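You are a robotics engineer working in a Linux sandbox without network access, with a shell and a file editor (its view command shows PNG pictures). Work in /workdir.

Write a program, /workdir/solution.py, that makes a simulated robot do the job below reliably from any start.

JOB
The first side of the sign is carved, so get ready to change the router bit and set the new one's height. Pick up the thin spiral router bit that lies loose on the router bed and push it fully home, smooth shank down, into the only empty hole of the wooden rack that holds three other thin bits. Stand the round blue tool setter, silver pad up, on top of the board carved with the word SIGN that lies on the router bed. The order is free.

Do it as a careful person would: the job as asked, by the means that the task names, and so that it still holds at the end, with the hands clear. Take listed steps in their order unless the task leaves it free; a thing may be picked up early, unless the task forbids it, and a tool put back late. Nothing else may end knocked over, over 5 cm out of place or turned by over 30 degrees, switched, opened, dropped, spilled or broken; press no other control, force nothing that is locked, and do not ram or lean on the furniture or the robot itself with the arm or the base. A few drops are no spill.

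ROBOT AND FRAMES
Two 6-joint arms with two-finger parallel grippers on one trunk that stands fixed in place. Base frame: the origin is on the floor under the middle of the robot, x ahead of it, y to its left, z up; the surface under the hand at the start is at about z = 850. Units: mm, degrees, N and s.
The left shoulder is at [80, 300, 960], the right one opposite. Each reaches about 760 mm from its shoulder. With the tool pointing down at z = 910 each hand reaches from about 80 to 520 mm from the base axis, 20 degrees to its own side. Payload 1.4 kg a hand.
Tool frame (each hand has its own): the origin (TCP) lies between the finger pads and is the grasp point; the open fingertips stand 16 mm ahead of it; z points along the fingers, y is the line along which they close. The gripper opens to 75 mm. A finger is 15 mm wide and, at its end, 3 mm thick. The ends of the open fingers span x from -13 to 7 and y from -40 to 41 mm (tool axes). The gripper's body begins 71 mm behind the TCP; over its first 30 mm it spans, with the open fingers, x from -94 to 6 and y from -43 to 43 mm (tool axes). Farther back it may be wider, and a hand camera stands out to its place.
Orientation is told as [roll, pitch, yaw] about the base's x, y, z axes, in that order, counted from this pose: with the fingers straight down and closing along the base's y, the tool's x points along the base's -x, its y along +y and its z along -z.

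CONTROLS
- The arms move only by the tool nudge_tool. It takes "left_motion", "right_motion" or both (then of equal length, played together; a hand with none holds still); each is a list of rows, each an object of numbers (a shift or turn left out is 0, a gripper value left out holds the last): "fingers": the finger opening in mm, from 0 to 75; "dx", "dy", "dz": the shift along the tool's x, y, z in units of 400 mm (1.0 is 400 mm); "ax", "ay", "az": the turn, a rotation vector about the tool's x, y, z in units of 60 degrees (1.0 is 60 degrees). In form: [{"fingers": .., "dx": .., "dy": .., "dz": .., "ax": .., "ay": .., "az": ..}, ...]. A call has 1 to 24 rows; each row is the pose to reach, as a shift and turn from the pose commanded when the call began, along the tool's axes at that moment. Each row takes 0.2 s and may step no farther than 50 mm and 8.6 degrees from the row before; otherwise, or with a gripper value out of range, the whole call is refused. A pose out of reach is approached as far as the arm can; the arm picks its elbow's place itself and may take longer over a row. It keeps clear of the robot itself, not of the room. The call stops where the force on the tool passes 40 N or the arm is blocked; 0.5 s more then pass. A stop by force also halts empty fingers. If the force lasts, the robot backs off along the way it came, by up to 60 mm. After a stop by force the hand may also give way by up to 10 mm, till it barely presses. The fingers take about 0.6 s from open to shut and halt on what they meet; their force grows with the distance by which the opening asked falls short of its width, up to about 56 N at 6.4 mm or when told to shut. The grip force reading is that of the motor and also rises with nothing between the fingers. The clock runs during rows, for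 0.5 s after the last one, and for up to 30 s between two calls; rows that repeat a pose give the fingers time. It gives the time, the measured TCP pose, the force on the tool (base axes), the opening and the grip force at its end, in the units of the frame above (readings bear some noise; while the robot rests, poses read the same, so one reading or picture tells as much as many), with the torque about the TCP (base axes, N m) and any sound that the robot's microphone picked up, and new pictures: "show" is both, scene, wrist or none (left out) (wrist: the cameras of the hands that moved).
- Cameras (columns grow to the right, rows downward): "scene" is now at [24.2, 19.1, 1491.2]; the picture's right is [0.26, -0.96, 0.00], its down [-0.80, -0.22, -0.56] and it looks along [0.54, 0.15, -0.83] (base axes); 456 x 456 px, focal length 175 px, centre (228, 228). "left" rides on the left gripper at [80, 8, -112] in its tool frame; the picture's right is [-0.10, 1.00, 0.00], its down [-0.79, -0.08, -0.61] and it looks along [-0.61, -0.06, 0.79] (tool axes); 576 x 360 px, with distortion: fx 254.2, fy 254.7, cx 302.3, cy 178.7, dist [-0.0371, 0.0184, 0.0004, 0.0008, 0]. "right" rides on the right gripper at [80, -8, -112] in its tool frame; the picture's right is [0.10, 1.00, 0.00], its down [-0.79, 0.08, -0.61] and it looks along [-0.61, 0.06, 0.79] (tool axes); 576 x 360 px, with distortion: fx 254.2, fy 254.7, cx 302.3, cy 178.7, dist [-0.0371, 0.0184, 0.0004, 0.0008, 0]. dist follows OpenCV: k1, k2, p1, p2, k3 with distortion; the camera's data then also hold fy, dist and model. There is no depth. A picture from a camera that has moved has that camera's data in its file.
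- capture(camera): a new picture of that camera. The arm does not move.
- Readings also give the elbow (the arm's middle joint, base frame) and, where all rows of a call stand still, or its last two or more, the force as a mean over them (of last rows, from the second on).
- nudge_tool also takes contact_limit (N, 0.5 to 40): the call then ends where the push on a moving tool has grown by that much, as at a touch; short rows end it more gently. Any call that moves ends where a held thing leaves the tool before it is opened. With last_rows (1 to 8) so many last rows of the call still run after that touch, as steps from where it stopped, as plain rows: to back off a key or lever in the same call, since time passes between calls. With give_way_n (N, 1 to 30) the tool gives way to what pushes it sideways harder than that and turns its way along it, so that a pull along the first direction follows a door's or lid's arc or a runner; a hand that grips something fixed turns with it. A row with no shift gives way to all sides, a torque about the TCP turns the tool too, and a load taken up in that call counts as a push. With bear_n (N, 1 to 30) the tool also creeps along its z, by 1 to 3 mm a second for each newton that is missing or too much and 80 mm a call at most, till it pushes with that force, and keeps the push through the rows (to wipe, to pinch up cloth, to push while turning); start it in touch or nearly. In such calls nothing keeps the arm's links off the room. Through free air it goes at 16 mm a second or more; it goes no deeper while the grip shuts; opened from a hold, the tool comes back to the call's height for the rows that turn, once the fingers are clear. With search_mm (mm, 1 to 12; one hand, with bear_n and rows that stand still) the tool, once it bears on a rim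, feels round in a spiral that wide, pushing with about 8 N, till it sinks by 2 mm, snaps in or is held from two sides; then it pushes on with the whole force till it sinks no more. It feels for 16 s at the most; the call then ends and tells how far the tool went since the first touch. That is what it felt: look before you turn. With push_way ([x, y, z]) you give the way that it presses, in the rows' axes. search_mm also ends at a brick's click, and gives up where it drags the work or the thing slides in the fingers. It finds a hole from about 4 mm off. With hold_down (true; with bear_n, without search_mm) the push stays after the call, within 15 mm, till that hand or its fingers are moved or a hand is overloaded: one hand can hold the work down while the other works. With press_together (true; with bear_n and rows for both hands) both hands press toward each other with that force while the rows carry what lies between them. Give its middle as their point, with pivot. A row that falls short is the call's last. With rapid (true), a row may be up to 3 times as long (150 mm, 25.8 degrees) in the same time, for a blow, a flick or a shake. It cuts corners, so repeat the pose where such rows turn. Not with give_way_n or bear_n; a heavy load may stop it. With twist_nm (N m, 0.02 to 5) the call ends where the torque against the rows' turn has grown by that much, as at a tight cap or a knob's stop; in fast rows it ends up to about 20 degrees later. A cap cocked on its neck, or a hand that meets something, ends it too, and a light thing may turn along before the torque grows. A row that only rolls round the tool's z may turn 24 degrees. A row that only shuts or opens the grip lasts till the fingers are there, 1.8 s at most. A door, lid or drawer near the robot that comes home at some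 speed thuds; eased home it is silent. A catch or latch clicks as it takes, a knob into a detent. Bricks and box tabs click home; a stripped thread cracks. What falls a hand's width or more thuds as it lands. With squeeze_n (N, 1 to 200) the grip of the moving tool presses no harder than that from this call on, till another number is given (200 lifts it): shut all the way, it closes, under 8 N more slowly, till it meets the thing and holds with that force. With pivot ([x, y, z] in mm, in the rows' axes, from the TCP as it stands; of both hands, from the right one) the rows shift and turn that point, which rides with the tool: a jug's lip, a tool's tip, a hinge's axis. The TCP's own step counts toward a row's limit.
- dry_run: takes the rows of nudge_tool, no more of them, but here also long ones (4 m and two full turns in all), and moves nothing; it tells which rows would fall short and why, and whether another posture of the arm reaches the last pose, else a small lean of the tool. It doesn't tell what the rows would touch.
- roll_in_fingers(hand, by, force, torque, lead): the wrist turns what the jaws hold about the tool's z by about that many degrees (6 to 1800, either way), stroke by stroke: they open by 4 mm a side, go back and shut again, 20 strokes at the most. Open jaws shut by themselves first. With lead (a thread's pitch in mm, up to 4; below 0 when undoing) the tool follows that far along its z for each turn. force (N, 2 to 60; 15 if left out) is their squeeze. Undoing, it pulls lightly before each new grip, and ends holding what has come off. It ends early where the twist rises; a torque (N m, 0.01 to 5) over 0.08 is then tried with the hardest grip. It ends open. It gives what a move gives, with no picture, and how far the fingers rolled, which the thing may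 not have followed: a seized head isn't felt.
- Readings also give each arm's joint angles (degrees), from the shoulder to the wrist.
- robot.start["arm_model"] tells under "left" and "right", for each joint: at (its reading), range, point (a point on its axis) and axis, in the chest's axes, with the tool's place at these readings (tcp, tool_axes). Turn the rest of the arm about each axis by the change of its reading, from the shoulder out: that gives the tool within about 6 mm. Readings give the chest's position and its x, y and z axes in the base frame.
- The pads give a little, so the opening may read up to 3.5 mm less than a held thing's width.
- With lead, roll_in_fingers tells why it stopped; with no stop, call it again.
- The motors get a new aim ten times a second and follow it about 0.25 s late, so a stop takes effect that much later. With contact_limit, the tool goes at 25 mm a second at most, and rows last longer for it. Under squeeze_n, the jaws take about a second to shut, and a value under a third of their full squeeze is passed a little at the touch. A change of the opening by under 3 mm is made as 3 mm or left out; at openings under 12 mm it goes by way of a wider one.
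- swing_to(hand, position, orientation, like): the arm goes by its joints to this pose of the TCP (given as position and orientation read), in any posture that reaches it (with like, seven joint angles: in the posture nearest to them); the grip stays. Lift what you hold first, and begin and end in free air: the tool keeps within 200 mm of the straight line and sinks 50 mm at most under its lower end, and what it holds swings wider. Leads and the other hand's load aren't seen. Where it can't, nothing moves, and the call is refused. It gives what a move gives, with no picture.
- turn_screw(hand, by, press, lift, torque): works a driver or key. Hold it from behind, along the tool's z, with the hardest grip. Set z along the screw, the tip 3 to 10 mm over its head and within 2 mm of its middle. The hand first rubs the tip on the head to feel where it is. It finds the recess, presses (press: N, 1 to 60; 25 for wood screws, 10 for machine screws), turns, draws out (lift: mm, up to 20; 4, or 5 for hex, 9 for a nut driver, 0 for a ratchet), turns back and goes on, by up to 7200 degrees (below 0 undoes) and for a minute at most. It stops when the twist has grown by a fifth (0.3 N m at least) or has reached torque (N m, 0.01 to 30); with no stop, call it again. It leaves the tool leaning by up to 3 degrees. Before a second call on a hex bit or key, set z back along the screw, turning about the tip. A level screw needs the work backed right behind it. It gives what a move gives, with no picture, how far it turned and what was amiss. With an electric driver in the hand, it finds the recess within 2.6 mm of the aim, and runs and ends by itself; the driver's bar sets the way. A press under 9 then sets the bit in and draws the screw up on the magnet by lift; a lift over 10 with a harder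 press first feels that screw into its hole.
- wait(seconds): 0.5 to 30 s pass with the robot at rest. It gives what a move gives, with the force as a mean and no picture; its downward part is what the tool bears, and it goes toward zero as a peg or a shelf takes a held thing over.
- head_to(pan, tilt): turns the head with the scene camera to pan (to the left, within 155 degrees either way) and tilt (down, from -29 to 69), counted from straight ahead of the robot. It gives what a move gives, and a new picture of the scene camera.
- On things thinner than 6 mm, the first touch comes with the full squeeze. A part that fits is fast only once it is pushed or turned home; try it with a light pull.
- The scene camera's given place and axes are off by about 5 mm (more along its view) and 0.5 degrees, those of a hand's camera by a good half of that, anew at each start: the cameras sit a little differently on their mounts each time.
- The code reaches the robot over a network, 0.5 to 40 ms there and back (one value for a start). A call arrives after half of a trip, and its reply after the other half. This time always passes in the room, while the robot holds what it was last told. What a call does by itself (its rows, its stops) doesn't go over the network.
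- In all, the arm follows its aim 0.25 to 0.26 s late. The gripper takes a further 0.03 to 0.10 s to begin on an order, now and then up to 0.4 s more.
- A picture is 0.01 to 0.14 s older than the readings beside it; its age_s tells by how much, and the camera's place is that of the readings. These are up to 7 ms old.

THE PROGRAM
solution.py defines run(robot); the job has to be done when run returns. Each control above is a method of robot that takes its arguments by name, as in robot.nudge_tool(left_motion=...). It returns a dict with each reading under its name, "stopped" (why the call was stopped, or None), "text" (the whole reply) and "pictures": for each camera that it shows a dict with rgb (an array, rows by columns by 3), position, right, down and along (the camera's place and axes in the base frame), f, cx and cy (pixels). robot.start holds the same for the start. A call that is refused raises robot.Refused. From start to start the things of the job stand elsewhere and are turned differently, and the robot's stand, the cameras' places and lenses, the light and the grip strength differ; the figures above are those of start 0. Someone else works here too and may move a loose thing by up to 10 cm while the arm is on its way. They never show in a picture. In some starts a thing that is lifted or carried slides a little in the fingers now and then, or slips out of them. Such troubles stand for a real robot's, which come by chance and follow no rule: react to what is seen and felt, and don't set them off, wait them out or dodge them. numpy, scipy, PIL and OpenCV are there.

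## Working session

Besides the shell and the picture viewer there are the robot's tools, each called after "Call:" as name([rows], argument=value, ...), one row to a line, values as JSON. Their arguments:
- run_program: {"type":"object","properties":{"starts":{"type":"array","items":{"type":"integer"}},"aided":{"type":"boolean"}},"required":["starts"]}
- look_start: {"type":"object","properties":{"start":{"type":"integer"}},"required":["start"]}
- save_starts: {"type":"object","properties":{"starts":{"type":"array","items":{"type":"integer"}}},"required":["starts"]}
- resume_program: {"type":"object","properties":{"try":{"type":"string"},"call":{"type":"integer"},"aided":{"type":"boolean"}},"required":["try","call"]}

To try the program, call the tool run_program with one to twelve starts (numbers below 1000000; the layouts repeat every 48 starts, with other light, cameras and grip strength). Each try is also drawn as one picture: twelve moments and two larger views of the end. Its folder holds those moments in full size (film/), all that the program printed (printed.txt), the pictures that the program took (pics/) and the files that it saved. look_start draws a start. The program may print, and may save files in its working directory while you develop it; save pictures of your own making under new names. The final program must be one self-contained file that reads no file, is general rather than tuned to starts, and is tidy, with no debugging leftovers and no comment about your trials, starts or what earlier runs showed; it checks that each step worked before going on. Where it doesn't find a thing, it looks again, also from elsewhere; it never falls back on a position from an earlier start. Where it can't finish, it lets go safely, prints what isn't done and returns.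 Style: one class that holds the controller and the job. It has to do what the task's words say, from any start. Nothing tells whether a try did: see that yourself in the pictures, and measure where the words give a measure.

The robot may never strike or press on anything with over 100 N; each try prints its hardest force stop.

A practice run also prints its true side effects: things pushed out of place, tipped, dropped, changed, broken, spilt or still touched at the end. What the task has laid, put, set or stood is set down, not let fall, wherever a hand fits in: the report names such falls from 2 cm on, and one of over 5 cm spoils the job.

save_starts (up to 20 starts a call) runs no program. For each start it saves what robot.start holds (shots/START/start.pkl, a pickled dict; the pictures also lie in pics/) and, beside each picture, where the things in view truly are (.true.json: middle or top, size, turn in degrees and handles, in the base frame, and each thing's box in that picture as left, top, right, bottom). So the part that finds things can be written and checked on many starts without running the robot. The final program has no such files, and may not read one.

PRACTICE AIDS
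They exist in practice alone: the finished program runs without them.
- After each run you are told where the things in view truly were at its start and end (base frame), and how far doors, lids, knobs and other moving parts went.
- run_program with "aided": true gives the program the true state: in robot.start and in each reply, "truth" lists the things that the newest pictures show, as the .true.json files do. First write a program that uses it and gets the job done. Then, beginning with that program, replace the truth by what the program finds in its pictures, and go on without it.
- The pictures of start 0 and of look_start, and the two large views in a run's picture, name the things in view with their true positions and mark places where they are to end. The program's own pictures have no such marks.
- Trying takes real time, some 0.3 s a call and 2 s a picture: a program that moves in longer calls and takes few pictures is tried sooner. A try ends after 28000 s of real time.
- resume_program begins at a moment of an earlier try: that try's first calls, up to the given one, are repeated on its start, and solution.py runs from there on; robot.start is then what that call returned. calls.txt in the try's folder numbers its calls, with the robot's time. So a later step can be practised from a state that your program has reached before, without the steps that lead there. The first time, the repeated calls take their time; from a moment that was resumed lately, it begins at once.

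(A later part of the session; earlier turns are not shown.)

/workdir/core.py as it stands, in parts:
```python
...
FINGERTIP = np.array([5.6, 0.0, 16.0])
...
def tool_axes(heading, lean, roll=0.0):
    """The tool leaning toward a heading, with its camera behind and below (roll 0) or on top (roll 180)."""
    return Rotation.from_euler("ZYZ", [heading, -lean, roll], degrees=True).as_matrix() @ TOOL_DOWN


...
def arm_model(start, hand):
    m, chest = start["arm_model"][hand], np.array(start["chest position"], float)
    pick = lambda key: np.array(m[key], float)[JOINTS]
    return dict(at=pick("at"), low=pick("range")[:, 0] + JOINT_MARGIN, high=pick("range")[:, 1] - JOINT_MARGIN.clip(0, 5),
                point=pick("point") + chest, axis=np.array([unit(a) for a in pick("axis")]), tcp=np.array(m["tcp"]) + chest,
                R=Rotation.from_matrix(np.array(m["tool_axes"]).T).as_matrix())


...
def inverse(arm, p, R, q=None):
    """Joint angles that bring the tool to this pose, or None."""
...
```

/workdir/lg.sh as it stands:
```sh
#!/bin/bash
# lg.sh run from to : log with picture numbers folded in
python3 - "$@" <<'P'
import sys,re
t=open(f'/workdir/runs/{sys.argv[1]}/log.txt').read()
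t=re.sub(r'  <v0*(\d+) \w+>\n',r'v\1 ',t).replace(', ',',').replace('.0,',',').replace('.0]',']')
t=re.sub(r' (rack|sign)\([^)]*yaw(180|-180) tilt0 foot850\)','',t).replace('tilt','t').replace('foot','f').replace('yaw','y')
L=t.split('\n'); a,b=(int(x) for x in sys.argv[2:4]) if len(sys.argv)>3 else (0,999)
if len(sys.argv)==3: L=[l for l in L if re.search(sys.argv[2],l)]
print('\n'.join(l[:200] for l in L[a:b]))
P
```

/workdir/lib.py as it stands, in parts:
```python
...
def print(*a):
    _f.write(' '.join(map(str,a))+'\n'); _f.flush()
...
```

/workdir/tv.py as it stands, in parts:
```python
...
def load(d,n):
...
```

```bash
cd /workdir && ./lg.sh 024_start3 'pinch|push|pitch|edge|upright|lean|TROU|laid|hang|over rack|tilt|top|peck' | cut -c1-260 | head -80
```

```text
v4 edge [[268.5,-220.1,850],1] from [273.5,-220,850]
v5 edge [[270.5,-220.1,849.5],1] touch [287.2,-219.5,849.5]
pinch off [4.46,-0,2.04]
pinch off [-1.46,0.44,2.02]
 [80s] pinched ft [417.2,-187,843.5] [-0.6,-40.2,0] w 1.4  bit(424,-185,851 y89 t90 f849)
 [86s] before edge ft [229.3,-220.6,853.5] [-0.1,0,-0.2] w 1.4  bit(236,-216,849 y77 t129 f835)
 [88s]  push ft [228.3,-222.7,851.4] [-0.3,0.7,0.2] w 1.9  bit(235,-218,846 y77 t130 f833)
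 [90s]  push ft [231.8,-221.4,851.4] [-0.3,0.7,0.2] w 1.9  bit(238,-216,847 y77 t130 f833)
 [91s]  push ft [237.3,-221.7,852.3] [-0.3,0.5,0.2] w 1.9  bit(244,-217,847 y77 t129 f834)
 [92s]  push ft [240.5,-220.7,853] [-0.2,0.4,0.2] w 1.9  bit(247,-216,848 y77 t129 f835)
 [93s]  push ft [245.1,-221.5,852.8] [-0.3,0.6,0.1] w 1.9  bit(251,-217,848 y77 t129 f834)
 [94s]  push ft [247.9,-221.3,852.8] [-0.4,0.8,0.1] w 1.9  bit(254,-217,848 y76 t130 f834)
 [95s]  push ft [248.3,-222.1,853.3] [-0.5,1.5,0.2] w 1.9  bit(255,-218,848 y76 t131 f835)
 [96s]  push ft [249.5,-223.2,853.7] [-0.5,2.1,0.2] w 1.9  bit(255,-218,848 y75 t134 f834)
 [97s]  push ft [249.9,-223.1,853.9] [-0.6,2.8,0.3] w 1.9  bit(255,-218,848 y75 t135 f833)
 [98s]  push ft [255.2,-222.9,855] [-0.5,2.6,0.2] w 1.9  bit(259,-218,848 y70 t149 f831)
 [100s]  push ft [258.7,-222.8,853.8] [-0.5,2.7,0.2] w 1.9  bit(261,-218,846 y69 t157 f828)
 [101s]  pitch ft [261.3,-221.7,852.4] [-0.1,-2,0.3] w 1.9  bit(263,-218,846 y68 t164 f827)
 [102s]  pitch ft [260.8,-222.4,852.3] [0,-6.8,0.5] w 1.8  bit(263,-218,846 y68 t162 f828)
 [103s]  pitch ft [260,-223.2,852.2] [-0.1,-11.7,0.3] w 1.8  bit(262,-219,847 y69 t159 f829)
 [104s]  pitch ft [258.9,-223.6,851.9] [-0.4,-16.3,0.5] w 1.8  bit(261,-219,848 y69 t156 f829)
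 [105s]  pitch ft [257.5,-223.8,851] [-0.5,-21.1,0.7] w 1.8  bit(260,-219,848 y70 t151 f830)
 [106s]  pitch ft [256.4,-224,849.5] [-0.7,-25.8,0.9] w 1.8  bit(258,-219,847 y71 t147 f830)
TROUBLE the right hand met nothing where it felt for it
 [139s] laid ft [343.6,-218,895.1] [-0.2,-38.1,17.5] w 15.8  bit(332,-221,851 y88 t90 f849)
pinch off [3.18,1.06,2.02]
pinch off [-1.02,1.03,2.01]
 [183s] pinched ft [330.5,-226.6,843.4] [0,-39.7,-2.5] w 1.4  bit(339,-223,852 y86 t89 f850)
 [189s] before edge ft [226.8,-220.7,851.7] [0,0.4,0.1] w 1.4  bit(235,-216,847 y103 t129 f833)
 [192s]  push ft [228.5,-220.5,851.7] [-0.2,0.6,0.2] w 1.8  bit(237,-215,846 y104 t129 f833)
 [193s]  push ft [232.2,-220.6,852.1] [-0.2,0.7,0.3] w 1.8  bit(241,-216,846 y104 t129 f833)
 [194s]  push ft [236.4,-219.9,852.7] [-0.1,0.6,0.3] w 1.8  bit(245,-215,847 y104 t129 f834)
 [195s]  push ft [239.4,-220.2,853] [-0.2,0.6,0.2] w 1.8  bit(248,-215,847 y104 t129 f834)
 [196s]  push ft [244.4,-220.8,853.2] [-0.2,0.6,0.2] w 1.8  bit(253,-216,848 y104 t129 f834)
 [197s]  push ft [246.2,-220.7,852.6] [-0.3,1.2,0.3] w 1.8  bit(254,-216,847 y104 t130 f833)
 [198s]  push ft [246.7,-221.3,853.5] [-0.4,1.8,0.3] w 1.8  bit(255,-217,847 y105 t131 f833)
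 [200s]  push ft [247.1,-221.5,853.7] [-0.5,2.4,0.3] w 1.8  bit(255,-217,848 y105 t132 f833)
 [201s]  push ft [247.6,-221.9,854.1] [-0.5,3.3,0.4] w 1.8  bit(255,-217,848 y106 t133 f833)
 [202s]  push ft [249.1,-221.9,855.3] [-0.5,3.8,0.3] w 1.8  bit(256,-217,848 y107 t136 f833)
 [203s]  push ft [257.1,-221.5,854.3] [-0.3,3.4,0.3] w 1.9  bit(261,-217,845 y111 t156 f827)
 [204s]  push ft [261.7,-221.3,854.7] [-0.2,3.2,0.3] w 1.9  bit(264,-217,845 y112 t166 f826)
 [205s]  pitch ft [263,-221.3,852.8] [0,-1,0.6] w 1.9  bit(265,-217,844 y112 t168 f825)
 [206s]  pitch ft [261.6,-221.7,852.1] [0,-6.1,0.5] w 1.9  bit(264,-217,844 y112 t165 f826)
 [207s]  pitch ft [260.1,-222.1,851.2] [-0.4,-10.8,0.9] w 1.9  bit(262,-218,844 y112 t161 f826)
 [208s]  pitch ft [260.3,-222.2,850.8] [-0.5,-15.4,0.8] w 1.9  bit(262,-218,845 y111 t160 f827)
 [210s]  pitch ft [260,-222.4,850.8] [-0.7,-20.8,1] w 1.9  bit(261,-218,845 y111 t158 f827)
 [211s]  pitch ft [259.8,-222.5,849.7] [-0.8,-25.5,1.5] w 1.9  bit(261,-218,845 y111 t156 f827)
TROUBLE the right hand met nothing where it felt for it
 [242s] laid ft [342.5,-218.3,893.9] [0.1,-38.1,17.5] w 15.8  bit(334,-218,851 y107 t90 f849)
pinch off [3.25,1.48,2.11]
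pinch off [-0.88,-0.85,2.05]
 [293s] pinched ft [335.6,-219.9,842.8] [-0.5,-40.1,17.3] w 1.4  bit(339,-216,851 y106 t90 f849)
 [299s] before edge ft [228.7,-219.9,853] [0,0.1,0] w 1.4  bit(233,-215,851 y107 t132 f836)
 [302s]  push ft [227.6,-221,851] [-0.3,0.8,0] w 1.9  bit(232,-216,848 y107 t133 f834)
 [303s]  push ft [231.9,-220.8,851.4] [-0.2,0.6,0] w 1.9  bit(236,-215,849 y107 t133 f834)
 [304s]  push ft [236.7,-220.5,851.3] [-0.2,0.5,0] w 1.9  bit(241,-215,849 y107 t133 f834)
 [305s]  push ft [241.3,-219.9,852.3] [-0.1,0.3,0] w 1.9  bit(245,-215,850 y107 t132 f835)
 [306s]  push ft [244.7,-220.5,852.7] [-0.1,0.3,-0.1] w 1.9  bit(249,-216,850 y107 t132 f836)
 [308s]  push ft [248.3,-219.5,853] [-0.1,0.4,0] w 1.9  bit(252,-215,850 y107 t132 f836)
 [309s]  push ft [251.2,-220.8,852.5] [-0.2,0.8,-0.1] w 1.9  bit(255,-216,850 y107 t133 f835)
 [310s]  push ft [251.7,-221.2,853.5] [-0.4,1.3,0] w 1.9  bit(255,-216,850 y107 t134 f836)
 [311s]  push ft [252,-221.3,853.8] [-0.5,2.2,0] w 1.9  bit(256,-217,851 y108 t136 f835)
 [312s]  push ft [254.3,-221.7,854.5] [-0.5,2.7,0] w 1.9  bit(257,-217,851 y108 t142 f834)
 [313s]  push ft [257.1,-221.5,854.6] [-0.6,2.9,0] w 1.9  bit(259,-217,851 y110 t150 f833)
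 [314s]  push ft [261.1,-221.1,854.6] [-0.6,2.9,0] w 1.9  bit(262,-216,850 y111 t160 f831)
 [315s]  pitch ft [262.5,-221.3,853] [-0.1,-1.5,0.3] w 1.9  bit(263,-217,849 y112 t164 f830)
 [316s]  pitch ft [261.6,-221.8,852.4] [-0.1,-6.4,0] w 1.9  bit(263,-218,850 y111 t162 f831)
 [318s]  pitch ft [260.5,-222.4,850.9] [-0.5,-10.9,0.2] w 1.9  bit(261,-218,849 y111 t157 f831)
 [319s]  pitch ft [260.1,-223.2,851.1] [-0.5,-15.8,0.3] w 1.9  bit(261,-218,850 y111 t155 f832)
 [320s]  pitch ft [259,-223.5,849.7] [-0.6,-20.3,0.7] w 1.9  bit(259,-218,849 y110 t151 f832)
 [321s]  pitch ft [258,-223.8,849.4] [-0.8,-25.2,0.9] w 1.8  bit(258,-219,850 y109 t147 f833)
TROUBLE the right arm stopped: stopped in row 2 (right hand): the held thing left the tool; the commanded pose is now the measured one
```

```bash
cd /workdir && sed -n 288,396p src/d_job.py
```

```text
        """Takes the pose of a rack with three bits, or four once it is known, from a view of the right hand."""
        for _, middle, yaw in find_boards(view, RACK, -1, near, 130)[:2]:
            axes = turn(UP * yaw)
            if self.rack and axes[:, 0] @ self.rack["axes"][:, 0] < 0:
                axes = turn(UP * 180) @ axes
            rack = fit_board(view, RACK, middle, axes, SLOTS)
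            log("rack", rack and [rack[k] for k in ("middle", "stems", "holes", "tint")])
            if rack is None or rack["tint"] > -0.025:
                continue
            empty = np.flatnonzero(rack["stems"] < 0.25)
            if len(empty) == 1 and rack["holes"][empty[0]] > 0.3:
                self.rack, self.slot = rack, int(empty[0])
                return True
            if len(empty) == 0 and self.rack and np.linalg.norm(rack["middle"] - near) < 50:
                self.rack = rack
                return True
        return False

    def locate_rack(self, attempt):
        """Looks for the rack where it was, then wherever the head sees such a board; gives the view that shows it."""
        for from_head in (False, True)[self.rack is None:]:
            places = [board[1] for board in self.boards(self.overview(attempt), RACK, -1, "right")[:3]] if from_head else [self.rack["middle"]]
            log("rack places", places)
            for place in places:
                view = self.look_at("right", place + 15 * level(self.facing("right", place)), 90, [0, 15, -15][attempt % 3])
                if self.see_rack(view, place):
                    return view
        raise RuntimeError("the rack is not to be seen")

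    def from_rack(self, places):
        ends = self.rack["middle"] + np.outer(SLOTS[[0, -1]], self.rack["axes"][:, 0])
        return segment_distance(np.array(places)[:, :2], *ends[:, :2])

    def clear_spot(self, depth):
        """A place before the right arm, this far behind the bed's edge, away from the rack and the loose bit."""
        across, side = level(self.edge[1]), level(self.edge[1] + 90)
        places = [self.edge[0] + across * depth + side * (y - self.edge[0][1]) for y in (-220, -160, -280, -100, -340)]
        room = self.from_rack(places)
        if self.bit_place is not None and not self.holding["right"]:
            room = np.minimum(room, np.linalg.norm(np.array(places) - self.bit_place, axis=1))
        return places[int(np.argmax(np.minimum(room, 80)))]

    def feel_edge(self):
        """Finds the bed's front edge by sight and its height by touch, both as the right arm reads them."""
        across, place = level(self.edge[1]), self.clear_spot(0)
        self.edge_lean = self.least_lean("right", place + 40 * across + 40 * UP, self.edge[1])
        R = tool_axes(self.edge[1], self.edge_lean)
        self.travel("right", place + 15 * across + 35 * UP, R)
        edge = find_front_edge(self.look("right"), BED, place, 70)
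        log("edge", edge, "from", place)
        if edge is None:
            raise RuntimeError("the hand doesn't see the bed's front edge")
        self.steer("right", edge[0] + 18 * across + 26 * UP, R)
        touch = self.press("right", -UP, 45, edge[0] + 18 * across)
        edge = find_front_edge(self.look("right"), touch[2], edge[0], 50)
        log("edge", edge, "touch", touch)
        if edge is None or not 4 < (touch - edge[0]) @ across < 40:
            raise RuntimeError("the fingers didn't touch the bed by its front edge")
        self.edge_top = edge[0]

    def bits_in(self, view):
        return [ends for ends in find_bits(view, BED) if self.on_bed(ends.mean(0), -20) and self.from_rack(ends).min() > 15]

    def examine_bit(self, ends):
        """Looks closely at what seems to be the bit: its fluted end and its other end, or None."""
        evidence = 0.0
        for gap, aside in ((62, 0), (38, 20), (38, -20), (30, 0)):
            middle = ends.mean(0)
            view = self.look_at("right", middle + 22 * level(self.facing("right", middle)), gap, aside, BED + 55)
            seen = sorted(self.bits_in(view), key=lambda e: np.linalg.norm(e.mean(0) - middle))
            log("close look", [e.ravel() for e in seen])
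            if not seen or np.linalg.norm(seen[0].mean(0) - middle) > 130:
                return None
            moved = np.linalg.norm(seen[0].mean(0) - middle) > 25
            ends = seen[0] if (seen[0][1] - seen[0][0]) @ (ends[1] - ends[0]) > 0 else seen[0][::-1]
            evidence = 0.0 if moved else evidence + flutes_first(view, ends)
            log("flutes", evidence)
            if abs(evidence) > 0.9:
                break
        return ends if evidence >= 0 else ends[::-1]

    def locate_bit(self, view):
        """Searches this view, then the place where the bit was last, then the bed all round: its two ends."""
        centre = self.rack["middle"] - RACK[2] * UP if self.bit_place is None else self.bit_place
        across, side = level(self.edge[1]), level(self.edge[1] + 90)
        grid = [self.edge[0] + across * depth + side * along for depth in (60, 170, 280) for along in range(-400, 301, 140)]
        for place in [None, centre] + sorted(grid, key=lambda p: np.linalg.norm(p - centre)):
            if place is not None:
                if self.reach("right", place, tool_axes(self.facing("right", place), 44)) is None:
                    continue
                view = self.look_at("right", place, 120)
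            log("search", place, [e.mean(0) for e in self.bits_in(view)])
            for rough in self.bits_in(view)[:2]:
                ends = self.examine_bit(rough)
                if ends is not None:
                    self.bit_place = ends.mean(0)
                    return ends
        raise RuntimeError("the loose bit is not to be seen")

    def can_pinch(self, place, heading, lean):
        """Whether the hand gets to the place in this attitude, with its camera clear of the rack."""
        R = tool_axes(heading, lean)
        camera = place + R @ (CAMERA_CORNER - FINGERTIP)
        return (level(heading) @ level(self.facing("right", place)) > -0.2
                and (camera[2] > BED + 60 or self.from_rack([camera])[0] > 55)
                and all(self.reach("right", place + UP * z, R) is not None for z in (0, 30)))

    def pinch_bit(self, ends, at, heading, lean):
        """Touches the bed astride the bit, this far from its fluted end, checks that by sight and grips."""
```

```bash
cd /workdir && sed -n 1,75p src/a_vision.py; cat src/z_dev.py; cat src/only_bit.py; cat src/c_arm.py; cat lg.sh; cat mk.sh
```

```text
"""Racks the loose router bit and stands the tool setter on the carved sign.

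The left hand moves the setter. The right hand pinches the bit near its cutting end and swings it upright against the
bed's front edge, so that the hand's camera sees both the shank's end and the hole while the bit is lowered.
"""
from itertools import product

import cv2
import numpy as np
from scipy.optimize import least_squares
from scipy.spatial.transform import Rotation
from scipy.special import ndtr

UP = np.array([0.0, 0.0, 1.0])
BED = 850.0
RACK = np.array([122.0, 40.0, 20.0])
SLOTS = np.array([-42.0, -14.0, 14.0, 42.0])
BIT_OUT = 22.0
BIT_LENGTH, BIT_RADIUS = 38.0, 1.6
FLUTE_PITCHES = np.array([4.6, 5.2])
HOLE_DEPTH, HOLE_RADIUS = 16.0, 2.0
SIGN = np.array([221.0, 192.0, 12.0])
SETTER_RINGS = np.array([[27.0, 0.0], [27.0, 9.0], [21.0, 16.0], [17.0, 20.0]])

TOOL_DOWN = np.diag([-1.0, 1.0, -1.0])
JOINTS = [0, 1, 3, 4, 5, 6]
JOINT_MARGIN = np.array([5.0, 5.0, 19.0, 4.0, 5.0, 5.0])
FINGERTIP = np.array([5.6, 0.0, 16.0])
CAMERA_CORNER = np.array([97.0, 0.0, -99.0])
CLEAR_HEIGHT = BED + 85.0
PARKING = {"left": ([170.0, 470.0, 1000.0], 60.0), "right": ([190.0, -460.0, 1000.0], -55.0)}
PICK_LEAN, PINCH_AT, EASED_GRIP, PECKS = 38.0, 10.0, 15.0, 24


def unit(v):
    return np.asarray(v, float) / np.linalg.norm(v)


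def turn(vector):
    """Rotation matrix of a rotation vector in degrees."""
    return Rotation.from_rotvec(np.array(vector, float), degrees=True).as_matrix()


def turn_of(matrix):
    return Rotation.from_matrix(matrix).as_rotvec(degrees=True)


def blur(image, sigma):
    return cv2.GaussianBlur(image, (0, 0), sigma)


def make_view(picture):
    """A picture freed of distortion, with its lens K, axes R and place t."""
    K = np.array([[picture["f"], 0, picture["cx"]], [0, picture.get("fy", picture["f"]), picture["cy"]], [0, 0, 1.0]])
    rgb = np.asarray(picture["rgb"], np.float32)
    if "dist" in picture:
        maps = cv2.initUndistortRectifyMap(K, np.array(picture["dist"], float), None, K, rgb.shape[1::-1], cv2.CV_32FC1)
        rgb = cv2.remap(rgb, *maps, cv2.INTER_CUBIC, borderMode=cv2.BORDER_REPLICATE).clip(0, 255)
    R = Rotation.from_matrix(np.array([picture["right"], picture["down"], picture["along"]], float).T).as_matrix()
    soft = blur(rgb, 1.0)
    chroma = soft[..., 0] - soft[..., 2]
    hue = (soft[..., 1] - soft[..., 2]) / np.maximum(chroma, 1)
    wood = (chroma > 0.3 * soft[..., 0]) & (chroma > 25) & (hue > 0.35) & (hue < 0.85)
    return dict(rgb=rgb, K=K, R=R, t=np.array(picture["position"], float), hue=hue, wood=wood, hidden=np.zeros_like(wood))


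def project(view, points):
    p = (np.asarray(points, float) - view["t"]) @ view["R"] @ view["K"].T
    return p[..., :2] / np.maximum(p[..., 2:], 1e-3)


def rays(view, pixels):
    pixels = np.asarray(pixels, float)
    return np.concatenate([pixels, np.ones_like(pixels[..., :1])], -1) @ np.linalg.inv(view["K"]).T @ view["R"].T



import pickle, builtins
_f=open('log.txt','w'); _n=[0]
np.set_printoptions(precision=1,suppress=True,linewidth=220,legacy='1.25')
def _r(a):
    if isinstance(a,float): return round(float(a),3)
    if isinstance(a,(list,tuple)): return [_r(x) for x in a]
    if isinstance(a,np.ndarray): return np.round(a,2 if np.abs(a).max(initial=0)<30 else 1).tolist()
    return a
def log(*a):
    _f.write(' '.join(str(_r(x)) for x in a)+'\n'); _f.flush()
_T={}
def _truth(o):
    for t in o.get('truth') or []: _T[t['name']]=t
def rep(c,tag,h='right'):
    o=c.now; _truth(o); s=''
    for n in (('spiral router bit','bit rack') if h=='right' else ('tool setter','carved sign')):
        t=_T.get(n)
        if t: s+=f" {n.split()[-1]}({','.join(str(int(x)) for x in t['centre'])} yaw{t['yaw']:.0f} tilt{t['tilt']} foot{t['foot_top_z'][0]:.0f})"
    log(f" [{o['time']:.0f}s]",tag,'ft',c.point(h),o[h+'_orientation'],'w',o[h+'_grip_width'],s)
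def keep(c,cam,view):
    _n[0]+=1; _truth(c.now)
    v={k:(x.astype(np.uint8) if k=='rgb' else x) for k,x in view.items() if k not in('hue','wood','hidden')}
    pickle.dump(dict(view=v,cam=cam,truth=dict(_T),now={k:x for k,x in c.now.items() if k not in('pictures','truth','arm_model')}),open(f'v{_n[0]:03}.pkl','wb'))
    log(f'  <v{_n[0]:03} {cam}>')
Job.stand_setter=lambda self,attempt:None


def tool_axes(heading, lean, roll=0.0):
    """The tool leaning toward a heading, with its camera behind and below (roll 0) or on top (roll 180)."""
    return Rotation.from_euler("ZYZ", [heading, -lean, roll], degrees=True).as_matrix() @ TOOL_DOWN


def level(heading):
    return np.array([np.cos(np.radians(heading)), np.sin(np.radians(heading)), 0.0])


def heading_of(v):
    return float(np.degrees(np.arctan2(v[1], v[0])))


def arm_model(start, hand):
    m, chest = start["arm_model"][hand], np.array(start["chest position"], float)
    pick = lambda key: np.array(m[key], float)[JOINTS]
    return dict(at=pick("at"), low=pick("range")[:, 0] + JOINT_MARGIN, high=pick("range")[:, 1] - JOINT_MARGIN.clip(0, 5),
                point=pick("point") + chest, axis=np.array([unit(a) for a in pick("axis")]), tcp=np.array(m["tcp"]) + chest,
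                R=Rotation.from_matrix(np.array(m["tool_axes"]).T).as_matrix())


def forward(arm, q):
    """Place and axes of the tool at these joint angles, and its Jacobian."""
    R, t, points, axes = np.eye(3), np.zeros(3), [], []
    for point, axis, r in zip(arm["point"], arm["axis"], turn(arm["axis"] * (q - arm["at"])[:, None])):
        points.append(R @ point + t)
        axes.append(R @ axis)
        t, R = t + R @ (point - r @ point), R @ r
    p = R @ arm["tcp"] + t
    return p, R @ arm["R"], np.vstack([np.cross(axes, p - np.array(points)).T, 200 * np.array(axes).T])


def inverse(arm, p, R, q=None):
    """Joint angles that bring the tool to this pose, or None."""
    q = np.array(arm["at"] if q is None else q, float)
    for _ in range(40):
        at, axes, J = forward(arm, q)
        error = np.r_[p - at, 200 * np.radians(turn_of(R @ axes.T))]
        if np.linalg.norm(error) < 0.2:
            return q
        step = np.degrees(np.linalg.solve(J.T @ J + 100 * np.eye(6), J.T @ error))
        q = np.clip(q + step * min(1, 25 / np.abs(step).max()), arm["low"], arm["high"])
    return None
#!/bin/bash
# lg.sh run from to : log with picture numbers folded in
python3 - "$@" <<'P'
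import sys,re
t=open(f'/workdir/runs/{sys.argv[1]}/log.txt').read()
t=re.sub(r'  <v0*(\d+) \w+>\n',r'v\1 ',t).replace(', ',',').replace('.0,',',').replace('.0]',']')
t=re.sub(r' (rack|sign)\([^)]*yaw(180|-180) tilt0 foot850\)','',t).replace('tilt','t').replace('foot','f').replace('yaw','y')
L=t.split('\n'); a,b=(int(x) for x in sys.argv[2:4]) if len(sys.argv)>3 else (0,999)
if len(sys.argv)==3: L=[l for l in L if re.search(sys.argv[2],l)]
print('\n'.join(l[:200] for l in L[a:b]))
P
#!/bin/bash
cat src/a_vision.py src/b_vision.py src/c_arm.py > core.py
if [ "$1" = final ]; then cat core.py src/d_job.py | grep -vE '^\s*(log|rep|keep)\(' > solution.py
else cat core.py src/d_job.py src/z_dev.py $1 > solution.py; fi
python3 -c "import ast;ast.parse(open('solution.py').read())"
```

```bash
cd /workdir && ls runs | tail -20; ./lg.sh 023_start3 'pinch|push|pitch|edge|upright|lean|TROU|laid|hang' | cut -c1-160 | head -32; echo; ./lg.sh 023_start0 'pinch|push|pitch|edge|upright|lean|TROU|laid|hang' | cut -c1-160 | head -24; python3 -c "
import pickle
s=pickle.load(open('shots/3/start.pkl','rb'))
print(s['arm_model']['right'])"; ls
```

```text
012_start5
012_start7
013_start3
014_start3
015_start3
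016_start3
017_start3
018_start3
019_start3
020_start0
020_start22
020_start3
021_start0
021_start3
022_start0
022_start3
023_start0
023_start3
024_start0
024_start3
lean 6
TROUBLE the left arm stopped: stopped in row 1 (left hand): the held thing left the tool; the commanded pose is now the measured one
lean 6
v16 edge [[268.5,-220.1,850],1] from [273.5,-220,850]
v17 edge [[270.5,-220.1,849.4],1] touch [286.7,-219.7,849.4]
pinch off [5.2,0.66,2.09]
pinch off [-2.21,0.91,2.05]
 [182s] pinched ft [416.5,-185.5,843] [0,-40.4,-0.1] w 1.4  bit(426,-183,852 y89 t89 f849)
 [188s] before edge ft [228.1,-220.5,851.6] [0.1,0.3,0.2] w 1.4  bit(237,-216,845 y75 t129 f832)
 [205s] at edge ft [270.4,-220,853.8] [-0.3,5,0.3] w 1.9  bit(268,-215,843 y67 t178 f824)
TROUBLE the right arm stopped: stopped in row 2 (right hand): the held thing left the tool; the commanded pose is now the measured one
TROUBLE the loose bit is not to be seen
TROUBLE the loose bit is not to be seen

lean 32
v11 edge [[369.8,-220,850],0] from [369.8,-220,850]
v12 edge [[370.8,-220,849.3],0] touch [387.7,-220.2,849.3]
pinch off [2.1,2.79,1.77]
 [129s] pinched ft [510.7,-134.9,849.7] [-0.5,-39.9,-1.2] w 1.3  bit(522,-136,852 y89 t89 f849)
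 [135s] before edge ft [329.1,-220.2,853.1] [0,0.3,0.2] w 1.3  bit(340,-218,846 y76 t129 f832)
 [151s] at edge ft [370.7,-220.7,853.8] [-0.6,3.6,0.1] w 1.8  bit(368,-218,841 y67 t178 f822)
 [159s] upright ft [373.7,-222.1,851.3] [-0.4,-26.2,0.5] w 1.3  bit(368,-220,839 y67 t178 f820)
lean 26.202 past 2.99 touch -0.043
v16 hanging [3.4,-47.8] range,length [173.4,38.6] flutes 2.855
 [163s] hanging ft [360.2,-220,937.4] [-0.2,-28.9,0.2] w 1.3  bit(355,-218,925 y67 t177 f906)
TROUBLE the bit doesn't stand out of the fingers as far as it should
 [178s] laid ft [461,-214.1,913.4] [0.1,-37.9,12.6] w 15.6  bit(445,-216,851 y104 t90 f849)
pinch off [2.49,5.06,1.8]
pinch off [-0.05,-1.59,1.83]
 [225s] pinched ft [438.5,-220,847] [-1,-40,13.6] w 1.3  bit(447,-218,852 y105 t90 f849)
 [231s] before edge ft [328.4,-219.9,852.4] [-0.1,0.4,0] w 1.3  bit(337,-218,847 y73 t130 f833)
 [249s] at edge ft [371,-220,853.7] [-0.7,5.3,-0.1] w 1.8  bit(368,-217,844 y67 t178 f825)
 [257s] upright ft [375.6,-220.8,849.1] [-0.3,-24.7,0.6] w 1.3  bit(368,-218,840 y67 t176 f821)
lean 24.702 past 4.849 touch 0.296
v22 hanging [5,-44.9] range,length [172.8,37] flutes 2.443
 [260s] hanging ft [368.6,-220.6,936.5] [-0.5,-28.9,0.4] w 1.3  bit(362,-218,927 y67 t175 f908)
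TROUBLE the bit doesn't stand out of the fingers as far as it should
 [277s] laid ft [458.2,-214.4,911.3] [0,-37.9,12.9] w 15.6  bit(440,-216,851 y110 t90 f849)
{'at': [-0.29, 26.67, 0.0, 93.29, 60.44, 90.29, -0.23], 'range': [[-148.0, 173.0], [-88.0, 118.0], [0.0, 0.0], [2.0, 175.0], [-88.0, 88.0], [2.0, 178.0], [-118.0, 118.0]], 'point': [[60.0, -300.0, -40.9], [80.0, -300.1, 0.0], [80.0, -300.1, 0.0], [198.5, -300.7, 235.9], [440.7, -301.9, 165.5], [479.7, -302.1, 91.3], [440.0, -302.1, 56.2]], 'axis': [[0.0, 0.0, 1.0], [0.0051, 1.0, 0.0], [0.0, 0.0, 0.0], [0.0051, 1.0, 0.0], [0.0051, 1.0, 0.0], [-1.0, 0.0051, 0.007], [-0.007, -0.0051, -1.0]], 'slides': [False, False, False, False, False, False, False], 'tcp': [395.1, -302.7, -74.5], 'tool_axes': [[-1.0, 0.001, 0.007], [0.001, 1.0, -0.0051], [-0.007, -0.0051, -1.0]]}
cam.py
core.py
crop.py
dev.py
e1.py
e2.py
e3.py
e4.py
e5.py
e6.py
e7.py
e8.py
ed.py
kin.py
last.sh
lg.sh
lib.py
log.txt
mk.sh
mk2.sh
mont.py
motion.py
pics
runs
shots
solution.py
src
start0
strips.pkl
sv.py
t1.py
t10.py
t11.py
t12.py
t13.py
t14.py
t15.py
t16.py
t17.py
t18.py
t19.py
t2.py
t20.py
t21.py
t22.py
t23.py
t3.py
t4.py
t5.py
t6.py
t7.py
t8.py
t9.py
tab.py
tv.py
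up.py
v
vis.py
vis_old.py
```

```bash
cd /workdir && grep -n "" runs/024_start3/calls.txt | sed -n '1,130p' | cut -c1-110 | awk 'NR%6==0'; cat sv.py | head -30
```

```text
6:6 10.8 s nudge_tool
12:12 21.8 s nudge_tool
18:18 26.4 s capture
24:24 31.7 s nudge_tool
30:30 37.2 s nudge_tool
36:36 42.1 s nudge_tool
42:42 48.2 s nudge_tool
48:48 53.7 s nudge_tool
54:54 59.2 s nudge_tool
60:60 63.5 s nudge_tool
66:66 69.6 s nudge_tool
72:72 75.1 s nudge_tool
78:78 80.9 s nudge_tool
84:84 88.4 s nudge_tool
90:90 95.1 s nudge_tool
96:96 101.8 s nudge_tool
102:102 108.1 s nudge_tool
108:108 114.2 s nudge_tool
114:114 120.9 s nudge_tool
120:120 126.4 s nudge_tool
126:126 131.9 s nudge_tool
"""sv.py run cols scale x0,y0,x1,y1|- n n n : show kept views"""
import sys,pickle,cv2,numpy as np
d=sys.argv[1]; cols=int(sys.argv[2]); s=float(sys.argv[3]); box=sys.argv[4]; ims=[]
for n in sys.argv[5:]:
    dd=d
    if ':' in n: dd,n=n.split(':')
    im=pickle.load(open(f'runs/{dd}/v{int(n):03}.pkl','rb'))['view']['rgb'][...,::-1]
    if box!='-': x0,y0,x1,y1=map(int,box.split(',')); im=im[y0:y1,x0:x1]
    ims.append(cv2.resize(im,None,fx=s,fy=s,interpolation=cv2.INTER_CUBIC if s>1 else cv2.INTER_AREA))
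H=max(i.shape[0] for i in ims)+2;W=max(i.shape[1] for i in ims)+2
M=np.zeros(((len(ims)+cols-1)//cols*H,cols*W,3),np.uint8)
for k,i in enumerate(ims): M[k//cols*H:k//cols*H+i.shape[0],k%cols*W:k%cols*W+i.shape[1]]=i
cv2.imwrite('v/a.png',(255*(M/255.)**.75).astype(np.uint8))
```

```bash
cd /workdir && cat > t24.py <<'P'
from core import *
import pickle,json,glob
s=pickle.load(open('shots/3/start.pkl','rb'))
arm=arm_model(s,'right')
print(arm['low'],arm['high'])
def ok(place,R,seeds):
    best=None
    for q in seeds:
        q=inverse(arm,place-R@FINGERTIP,R,q)
        if q is not None: return q
seeds=[None,[0,60,40,0,40,100],[0,60,40,0,140,-100],[0,60,40,0,140,100],[0,60,40,0,40,-100],[0,60,60,60,150,-100],[0,60,60,60,30,100]]
for lean in (52,45,38):
  print('lean',lean)
  for x in (430,530,580,630,680):
    for y in (-280,-410):
        good=[]
        for h in range(-130,131,10):
            R=tool_axes(h,lean,180)
            if all(ok(np.array([x,y,z]),R,seeds) is not None for z in (880,920)): good.append(h)
        print(x,y,good)
P
python3 t24.py
```

```text
[-143.  -83.   21.  -84.    7. -113.] [168. 113. 170.  84. 173. 113.]
lean 52
430 -280 [-80, -70, -60, -50, 60, 70, 80, 90]
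430 -410 [-100, -90, -80, -70, 40, 50, 60, 70]
530 -280 [-70, -60, 60, 70, 80]
530 -410 [-90, -80, -70, 50, 60]
580 -280 [-70, -60, 60, 70]
580 -410 [-80, -70, 50, 60]
630 -280 [-60, 70]
630 -410 [-70, 50]
680 -280 []
680 -410 []
lean 45
430 -280 [-90, -80, -70, -60, -50, 60, 70, 80, 90]
430 -410 [-100, -90, -80, -70, 40, 50, 60, 70]
530 -280 [-70, -60, 60, 70, 80]
530 -410 [-90, -80, -70, 50, 60]
580 -280 [-70, -60, 60, 70]
580 -410 [-80, -70, 50, 60]
630 -280 [-60, 60]
630 -410 [-70, 50]
680 -280 []
680 -410 []
lean 38
430 -280 [-90, -80, -70, -60, -50, 60, 70, 80, 90, 100]
430 -410 [-110, -100, -90, -80, -70, 40, 50, 60, 70]
530 -280 [-80, -70, -60, 60, 70, 80]
530 -410 [-90, -80, -70, 50, 60]
580 -280 [-70, -60, 60, 70]
580 -410 [-80, -70, 50, 60]
630 -280 [-60, 60]
630 -410 [-70, 50]
680 -280 []
680 -410 []
```

```bash
cd /workdir && ls shots | wc -l; cat tab.py | head -30; cat runs/019_start3/printed.txt | tail -30; ls runs/019_start3
```

```text
48
import json,pickle,glob
names=set()
for s in range(48):
    th={}
    for c in ['scene','left','right']:
        for t in json.load(open(f'shots/{s}/pics/000_{c}.true.json'))['things']:
            th[t['name']]=t; names.add(t['name'])
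    d=pickle.load(open(f'shots/{s}/start.pkl','rb'))
    def f(n):
        t=th.get(n)
        if not t: return '-'
        return f"{[int(v) for v in t.get('centre',t.get('top'))]} {t.get('yaw')}"
    hole=[n for n in th if 'hole' in n]
    print(s,'set',f('tool setter'),'sign',f('carved sign'),'rack',f('bit rack'),'bit',f('spiral router bit'),[(h,f(h)) for h in hole],'pin',f('pin block'))
print(names)
calls.txt
film
film.png
log.txt
pics
printed.txt
q01.pkl
q01.png
q02.pkl
q02.png
q03.pkl
q03.png
q04.pkl
q04.png
q05.pkl
q05.png
q06.pkl
q06.png
q07.pkl
q07.png
q08.pkl
q08.png
q09.pkl
q09.png
q10.pkl
q10.png
q11.pkl
q11.png
q12.pkl
q12.png
q13.pkl
q13.png
solution.py
```

View /workdir/runs/019_start3/film.png

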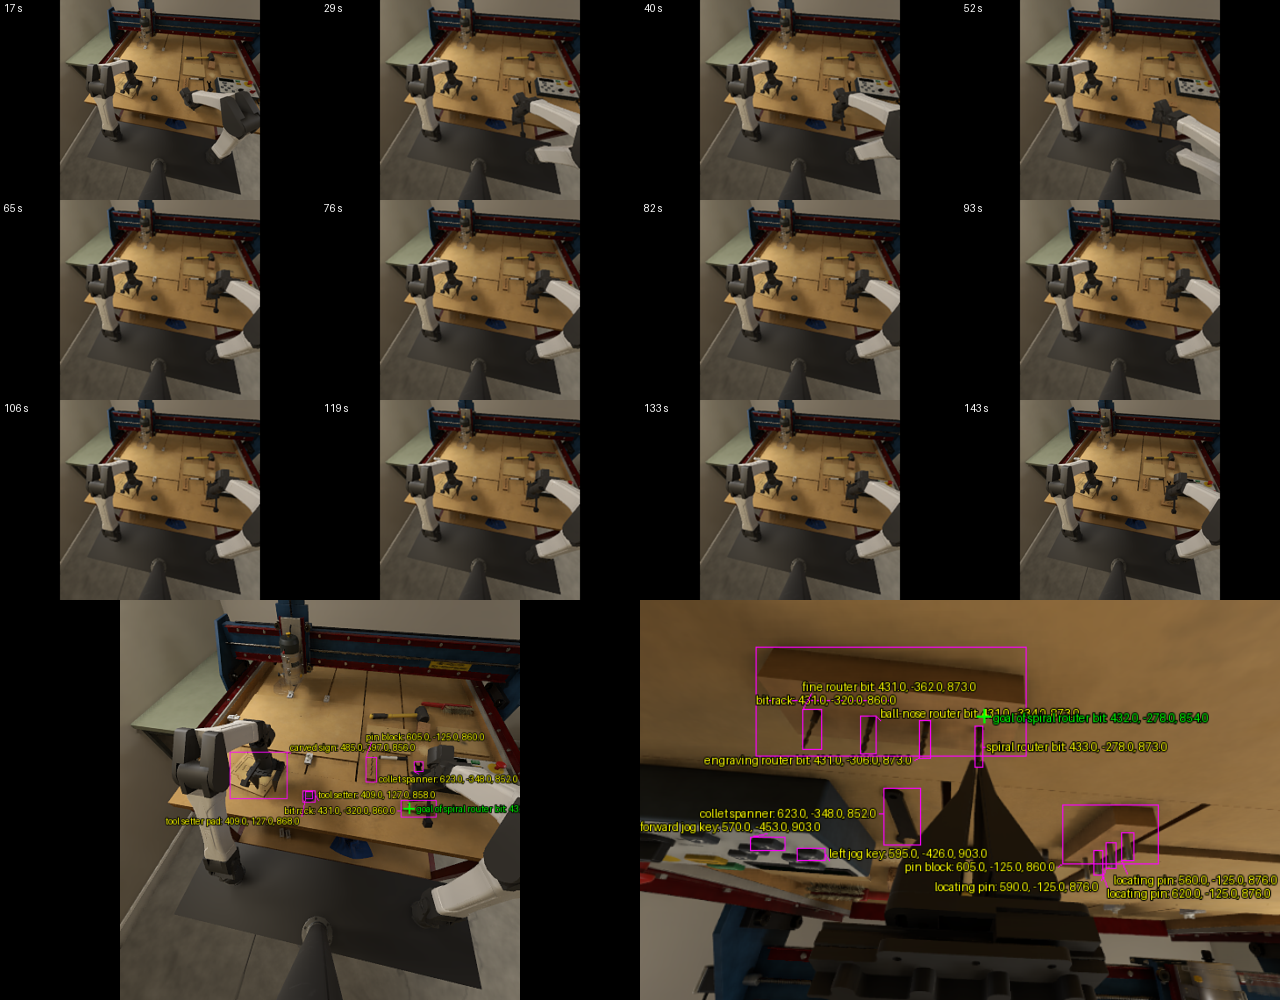

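```bash
cd /workdir && python3 tab.py | cut -c1-200 | awk 'NR%3==1' | sed 's/set \[[^]]*\] [^ ]* //; s/sign \[[^]]*\] [^ ]* //'; tail -30 runs/019_start3/log.txt | cut -c1-200
```

```text
0 rack [530, -270, 860] 180.0 bit - [('front bit rack hole', '[530, -228, 854] 180.0')] pin [705, -75, 860] -90.0
3 rack [430, -320, 860] 180.0 bit [419, -180, 852] 90.0 [('front bit rack hole', '[430, -278, 854] 180.0')] pin -
6 rack [480, -320, 860] 180.0 bit - [('front bit rack hole', '[480, -278, 854] 180.0')] pin -
9 rack [480, -320, 860] 180.0 bit [469, -180, 852] 90.0 [('front bit rack hole', '[480, -278, 854] 180.0')] pin -
12 rack [480, -320, 860] 180.0 bit [469, -180, 852] 90.0 [('front bit rack hole', '[480, -278, 854] 180.0')] pin -
15 rack [480, -320, 860] 180.0 bit [469, -180, 852] 90.0 [('front bit rack hole', '[480, -278, 854] 180.0')] pin [655, -125, 860] -90.0
18 rack [530, -370, 860] 180.0 bit [519, -230, 852] 90.0 [('front bit rack hole', '[530, -328, 854] 180.0')] pin [705, -175, 860] -90.0
21 rack [530, -270, 860] 180.0 bit - [('front bit rack hole', '[530, -228, 854] 180.0')] pin [705, -75, 860] -90.0
24 rack [480, -320, 860] 180.0 bit [469, -180, 852] 90.0 [('front bit rack hole', '[480, -278, 854] 180.0')] pin -
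27 rack [480, -320, 860] 180.0 bit [469, -180, 852] 90.0 [('front bit rack hole', '[480, -278, 854] 180.0')] pin -
30 rack [480, -320, 860] 180.0 bit [469, -180, 852] 90.0 [('front bit rack hole', '[480, -278, 854] 180.0')] pin -
33 rack [480, -320, 860] 180.0 bit [469, -180, 852] 90.0 [('front bit rack hole', '[480, -278, 854] 180.0')] pin -
36 rack [480, -320, 860] 180.0 bit [469, -180, 852] 90.0 [('front bit rack hole', '[480, -278, 854] 180.0')] pin -
39 rack [430, -370, 860] 180.0 bit [419, -230, 852] 90.0 [('front bit rack hole', '[430, -328, 854] 180.0')] pin [605, -175, 860] -90.0
42 rack [480, -270, 860] 180.0 bit [469, -130, 852] 90.0 [('front bit rack hole', '[480, -228, 854] 180.0')] pin -
45 rack [530, -270, 860] 180.0 bit - [('front bit rack hole', '[530, -228, 854] 180.0')] pin [705, -75, 860] -90.0
{'program dial', 'fine router bit', 'pin block', 'marker pen', 'right jog key', 'engraving router bit', 'spiral router bit', 'tool setter', 'collet spanner', 'clamp bolt', 'wing nut', 'home key', 'too
tipt [24.08  0.29 44.62] [18.48  0.29 28.62]
lean -1.2161495282016963 up [0.05 0.   1.  ]
level ft [ 435.25 -281.49  909.58] [ -0.7 -22.5   0.3] w 1.4 F [ 4.8 -0.7  2.7] bit (430, -282, 901, 177, 882) rack (430, -320, 180) 
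0 tip [306.12  95.84] hole [308.6   91.92] model [308.31  92.22] dark 0.66 0.94 e [ 1.36  1.5  -4.96] up [0.05 0.   1.  ] zfit 865.4
    [-0.19 -0.69  4.74] [ 0.9  -0.39  4.63] [0.61 0.21 2.64] [0.31 0.81 1.94] [-0.09  0.41  0.74] [ 0.2   0.61 -0.17] [ 0.1   0.61 -1.07] [ 0.28  0.21 -1.78] [ 0.48  0.02 -1.78] [ 0.48  0.21 -1.78] [ 
touch miss [-1.03  0.77] z 863.62 ft [ 434.4  -277.77  897.19] [ -1.  -23.    0.6] w 1.4 F [ 2.3 -0.1  5. ] bit (430, -277, 889, 177, 870) rack (430, -320, 180) 
1 tip [306.2   95.66] hole [305.15  93.27] model [304.88  93.44] dark 0.64 0.92 e [ 3.1  -0.56 -5.23] up [0.04 0.01 1.  ] zfit 865.4
    [-0.7   0.27  4.03] [0.56 0.37 4.2 ] [1.94 0.08 4.08] [3.2  0.09 3.45] [0.65 0.37 0.49] [ 0.62 -0.22  0.37] [0.8  0.67 0.45] [ 1.   -0.11  0.25]
touch miss [1.17 0.83] z 863.97 ft [ 437.22 -278.77  897.48] [ -1.  -22.4   0.4] w 1.4 F [3.4 1.1 2.9] bit (432, -277, 889, 177, 870) rack (430, -320, 180) 
2 tip [306.26  95.59] hole [305.5   91.44] model [305.29  91.81] dark 0.64 0.94 e [-0.2  -0.65 -3.23] up [0.05 0.   1.  ] zfit 865.9
    [ 0.59 -0.24  2.22] [ 0.39 -0.04  1.22] [ 0.09 -0.24  0.52] [ 0.96  0.16 -0.2 ] [ 1.06 -0.04 -0.3 ] [ 1.15  0.16 -0.31] [ 1.35 -0.04 -0.41]
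touch miss [1.11 0.78] z 863.66 ft [ 437.35 -278.47  897.18] [ -1.  -22.5   0.5] w 1.4 F [2.3 0.2 4.6] bit (432, -277, 889, 177, 870) rack (430, -320, 180) 
3 tip [306.28  95.3 ] hole [305.52  92.33] model [305.43  92.59] dark 0.63 0.92 e [ 0.2  -0.58 -2.65] up [0.05 0.   1.  ] zfit 865.8
    [-0.22 -0.01  1.74] [0.27 0.68 1.73] [-0.42  0.18  0.14] [-0.42  0.09  0.04] [-0.23 -0.01  0.03] [ 0.17 -0.01 -0.17]
touch miss [0.21 0.58] z 863.59 ft [ 436.86 -279.07  897.07] [ -1.  -22.2   0.4] w 1.4 F [3.4 1.  4.7] bit (432, -277, 889, 176, 870) rack (431, -320, 180) 
4 tip [306.37  94.97] hole [305.81  91.48] model [305.7   91.66] dark 0.64 0.93 e [ 0.58 -0.46 -3.51] up [0.05 0.   1.  ] zfit 865.9
    [-0.58 -0.02  3.41] [ 0.1  -0.03  2.6 ] [ 0.19 -0.03  1.69] [-0.21 -0.23  0.79] [-0.02  0.07 -0.22] [ 0.37 -0.03 -1.23] [ 0.17 -0.03 -2.03] [ 0.36 -0.03 -2.24] [-0.13  0.37 -4.53]
touch miss [-3.71 -0.29] z 859.16 ft [ 437.25 -279.3   892.68] [ -1.1 -22.5   0.5] w 1.4 F [-0.5  0.1  1.4] bit (432, -278, 884, 176, 865) rack (431, -320, 180) 
  in ft [ 437.68 -279.2   891.58] [ -1.1 -22.6   0.5] w 1.4 F [0.1 0.5 2.2] bit (432, -278, 883, 176, 864) rack (431, -320, 180) 
  in ft [ 437.38 -279.9   890.38] [ -1.1 -22.6   0.5] w 1.4 F [-0.1  0.2  1.8] bit (432, -278, 882, 176, 863) rack (431, -320, 180) 
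  in ft [ 437.38 -279.6   887.68] [ -1.1 -22.6   0.5] w 1.4 F [-1.  -0.5  1.8] bit (432, -278, 879, 176, 860) rack (431, -320, 180) 
  in ft [ 437.48 -279.9   886.28] [ -1.1 -22.6   0.5] w 1.4 F [0.7 0.8 2.3] bit (432, -278, 878, 176, 859) rack (431, -320, 180) 
  in ft [ 437.05 -279.8   882.68] [ -1.1 -22.5   0.5] w 1.4 F [ 0.  -0.2  1.1] bit (432, -278, 874, 176, 855) rack (431, -320, 179) 
  in ft [ 437.32 -279.7   881.48] [ -1.1 -22.4   0.5] w 1.4 F [0.4 1.2 2.3] bit (432, -278, 873, 176, 854) rack (431, -320, 179) 
  in ft [ 437.42 -279.8   881.28] [ -1.1 -22.4   0.5] w 1.4 F [1.7 0.4 4.7] bit (432, -278, 873, 176, 854) rack (431, -320, 179) 
  in ft [ 437.52 -279.8   881.28] [ -1.1 -22.4   0.5] w 1.4 F [1.4 0.3 5.5] bit (432, -278, 873, 176, 854) rack (431, -320, 179) 
  in ft [ 437.71 -279.9   881.18] [ -1.1 -22.7   0.5] w 1.4 F [2.7 0.2 6.5] bit (432, -278, 873, 176, 854) rack (431, -320, 179) 
  in ft [ 437.91 -279.9   881.08] [ -1.1 -22.7   0.5] w 1.4 F [1.5 0.9 6.7] bit (433, -278, 873, 176, 854) rack (431, -320, 179) 
```

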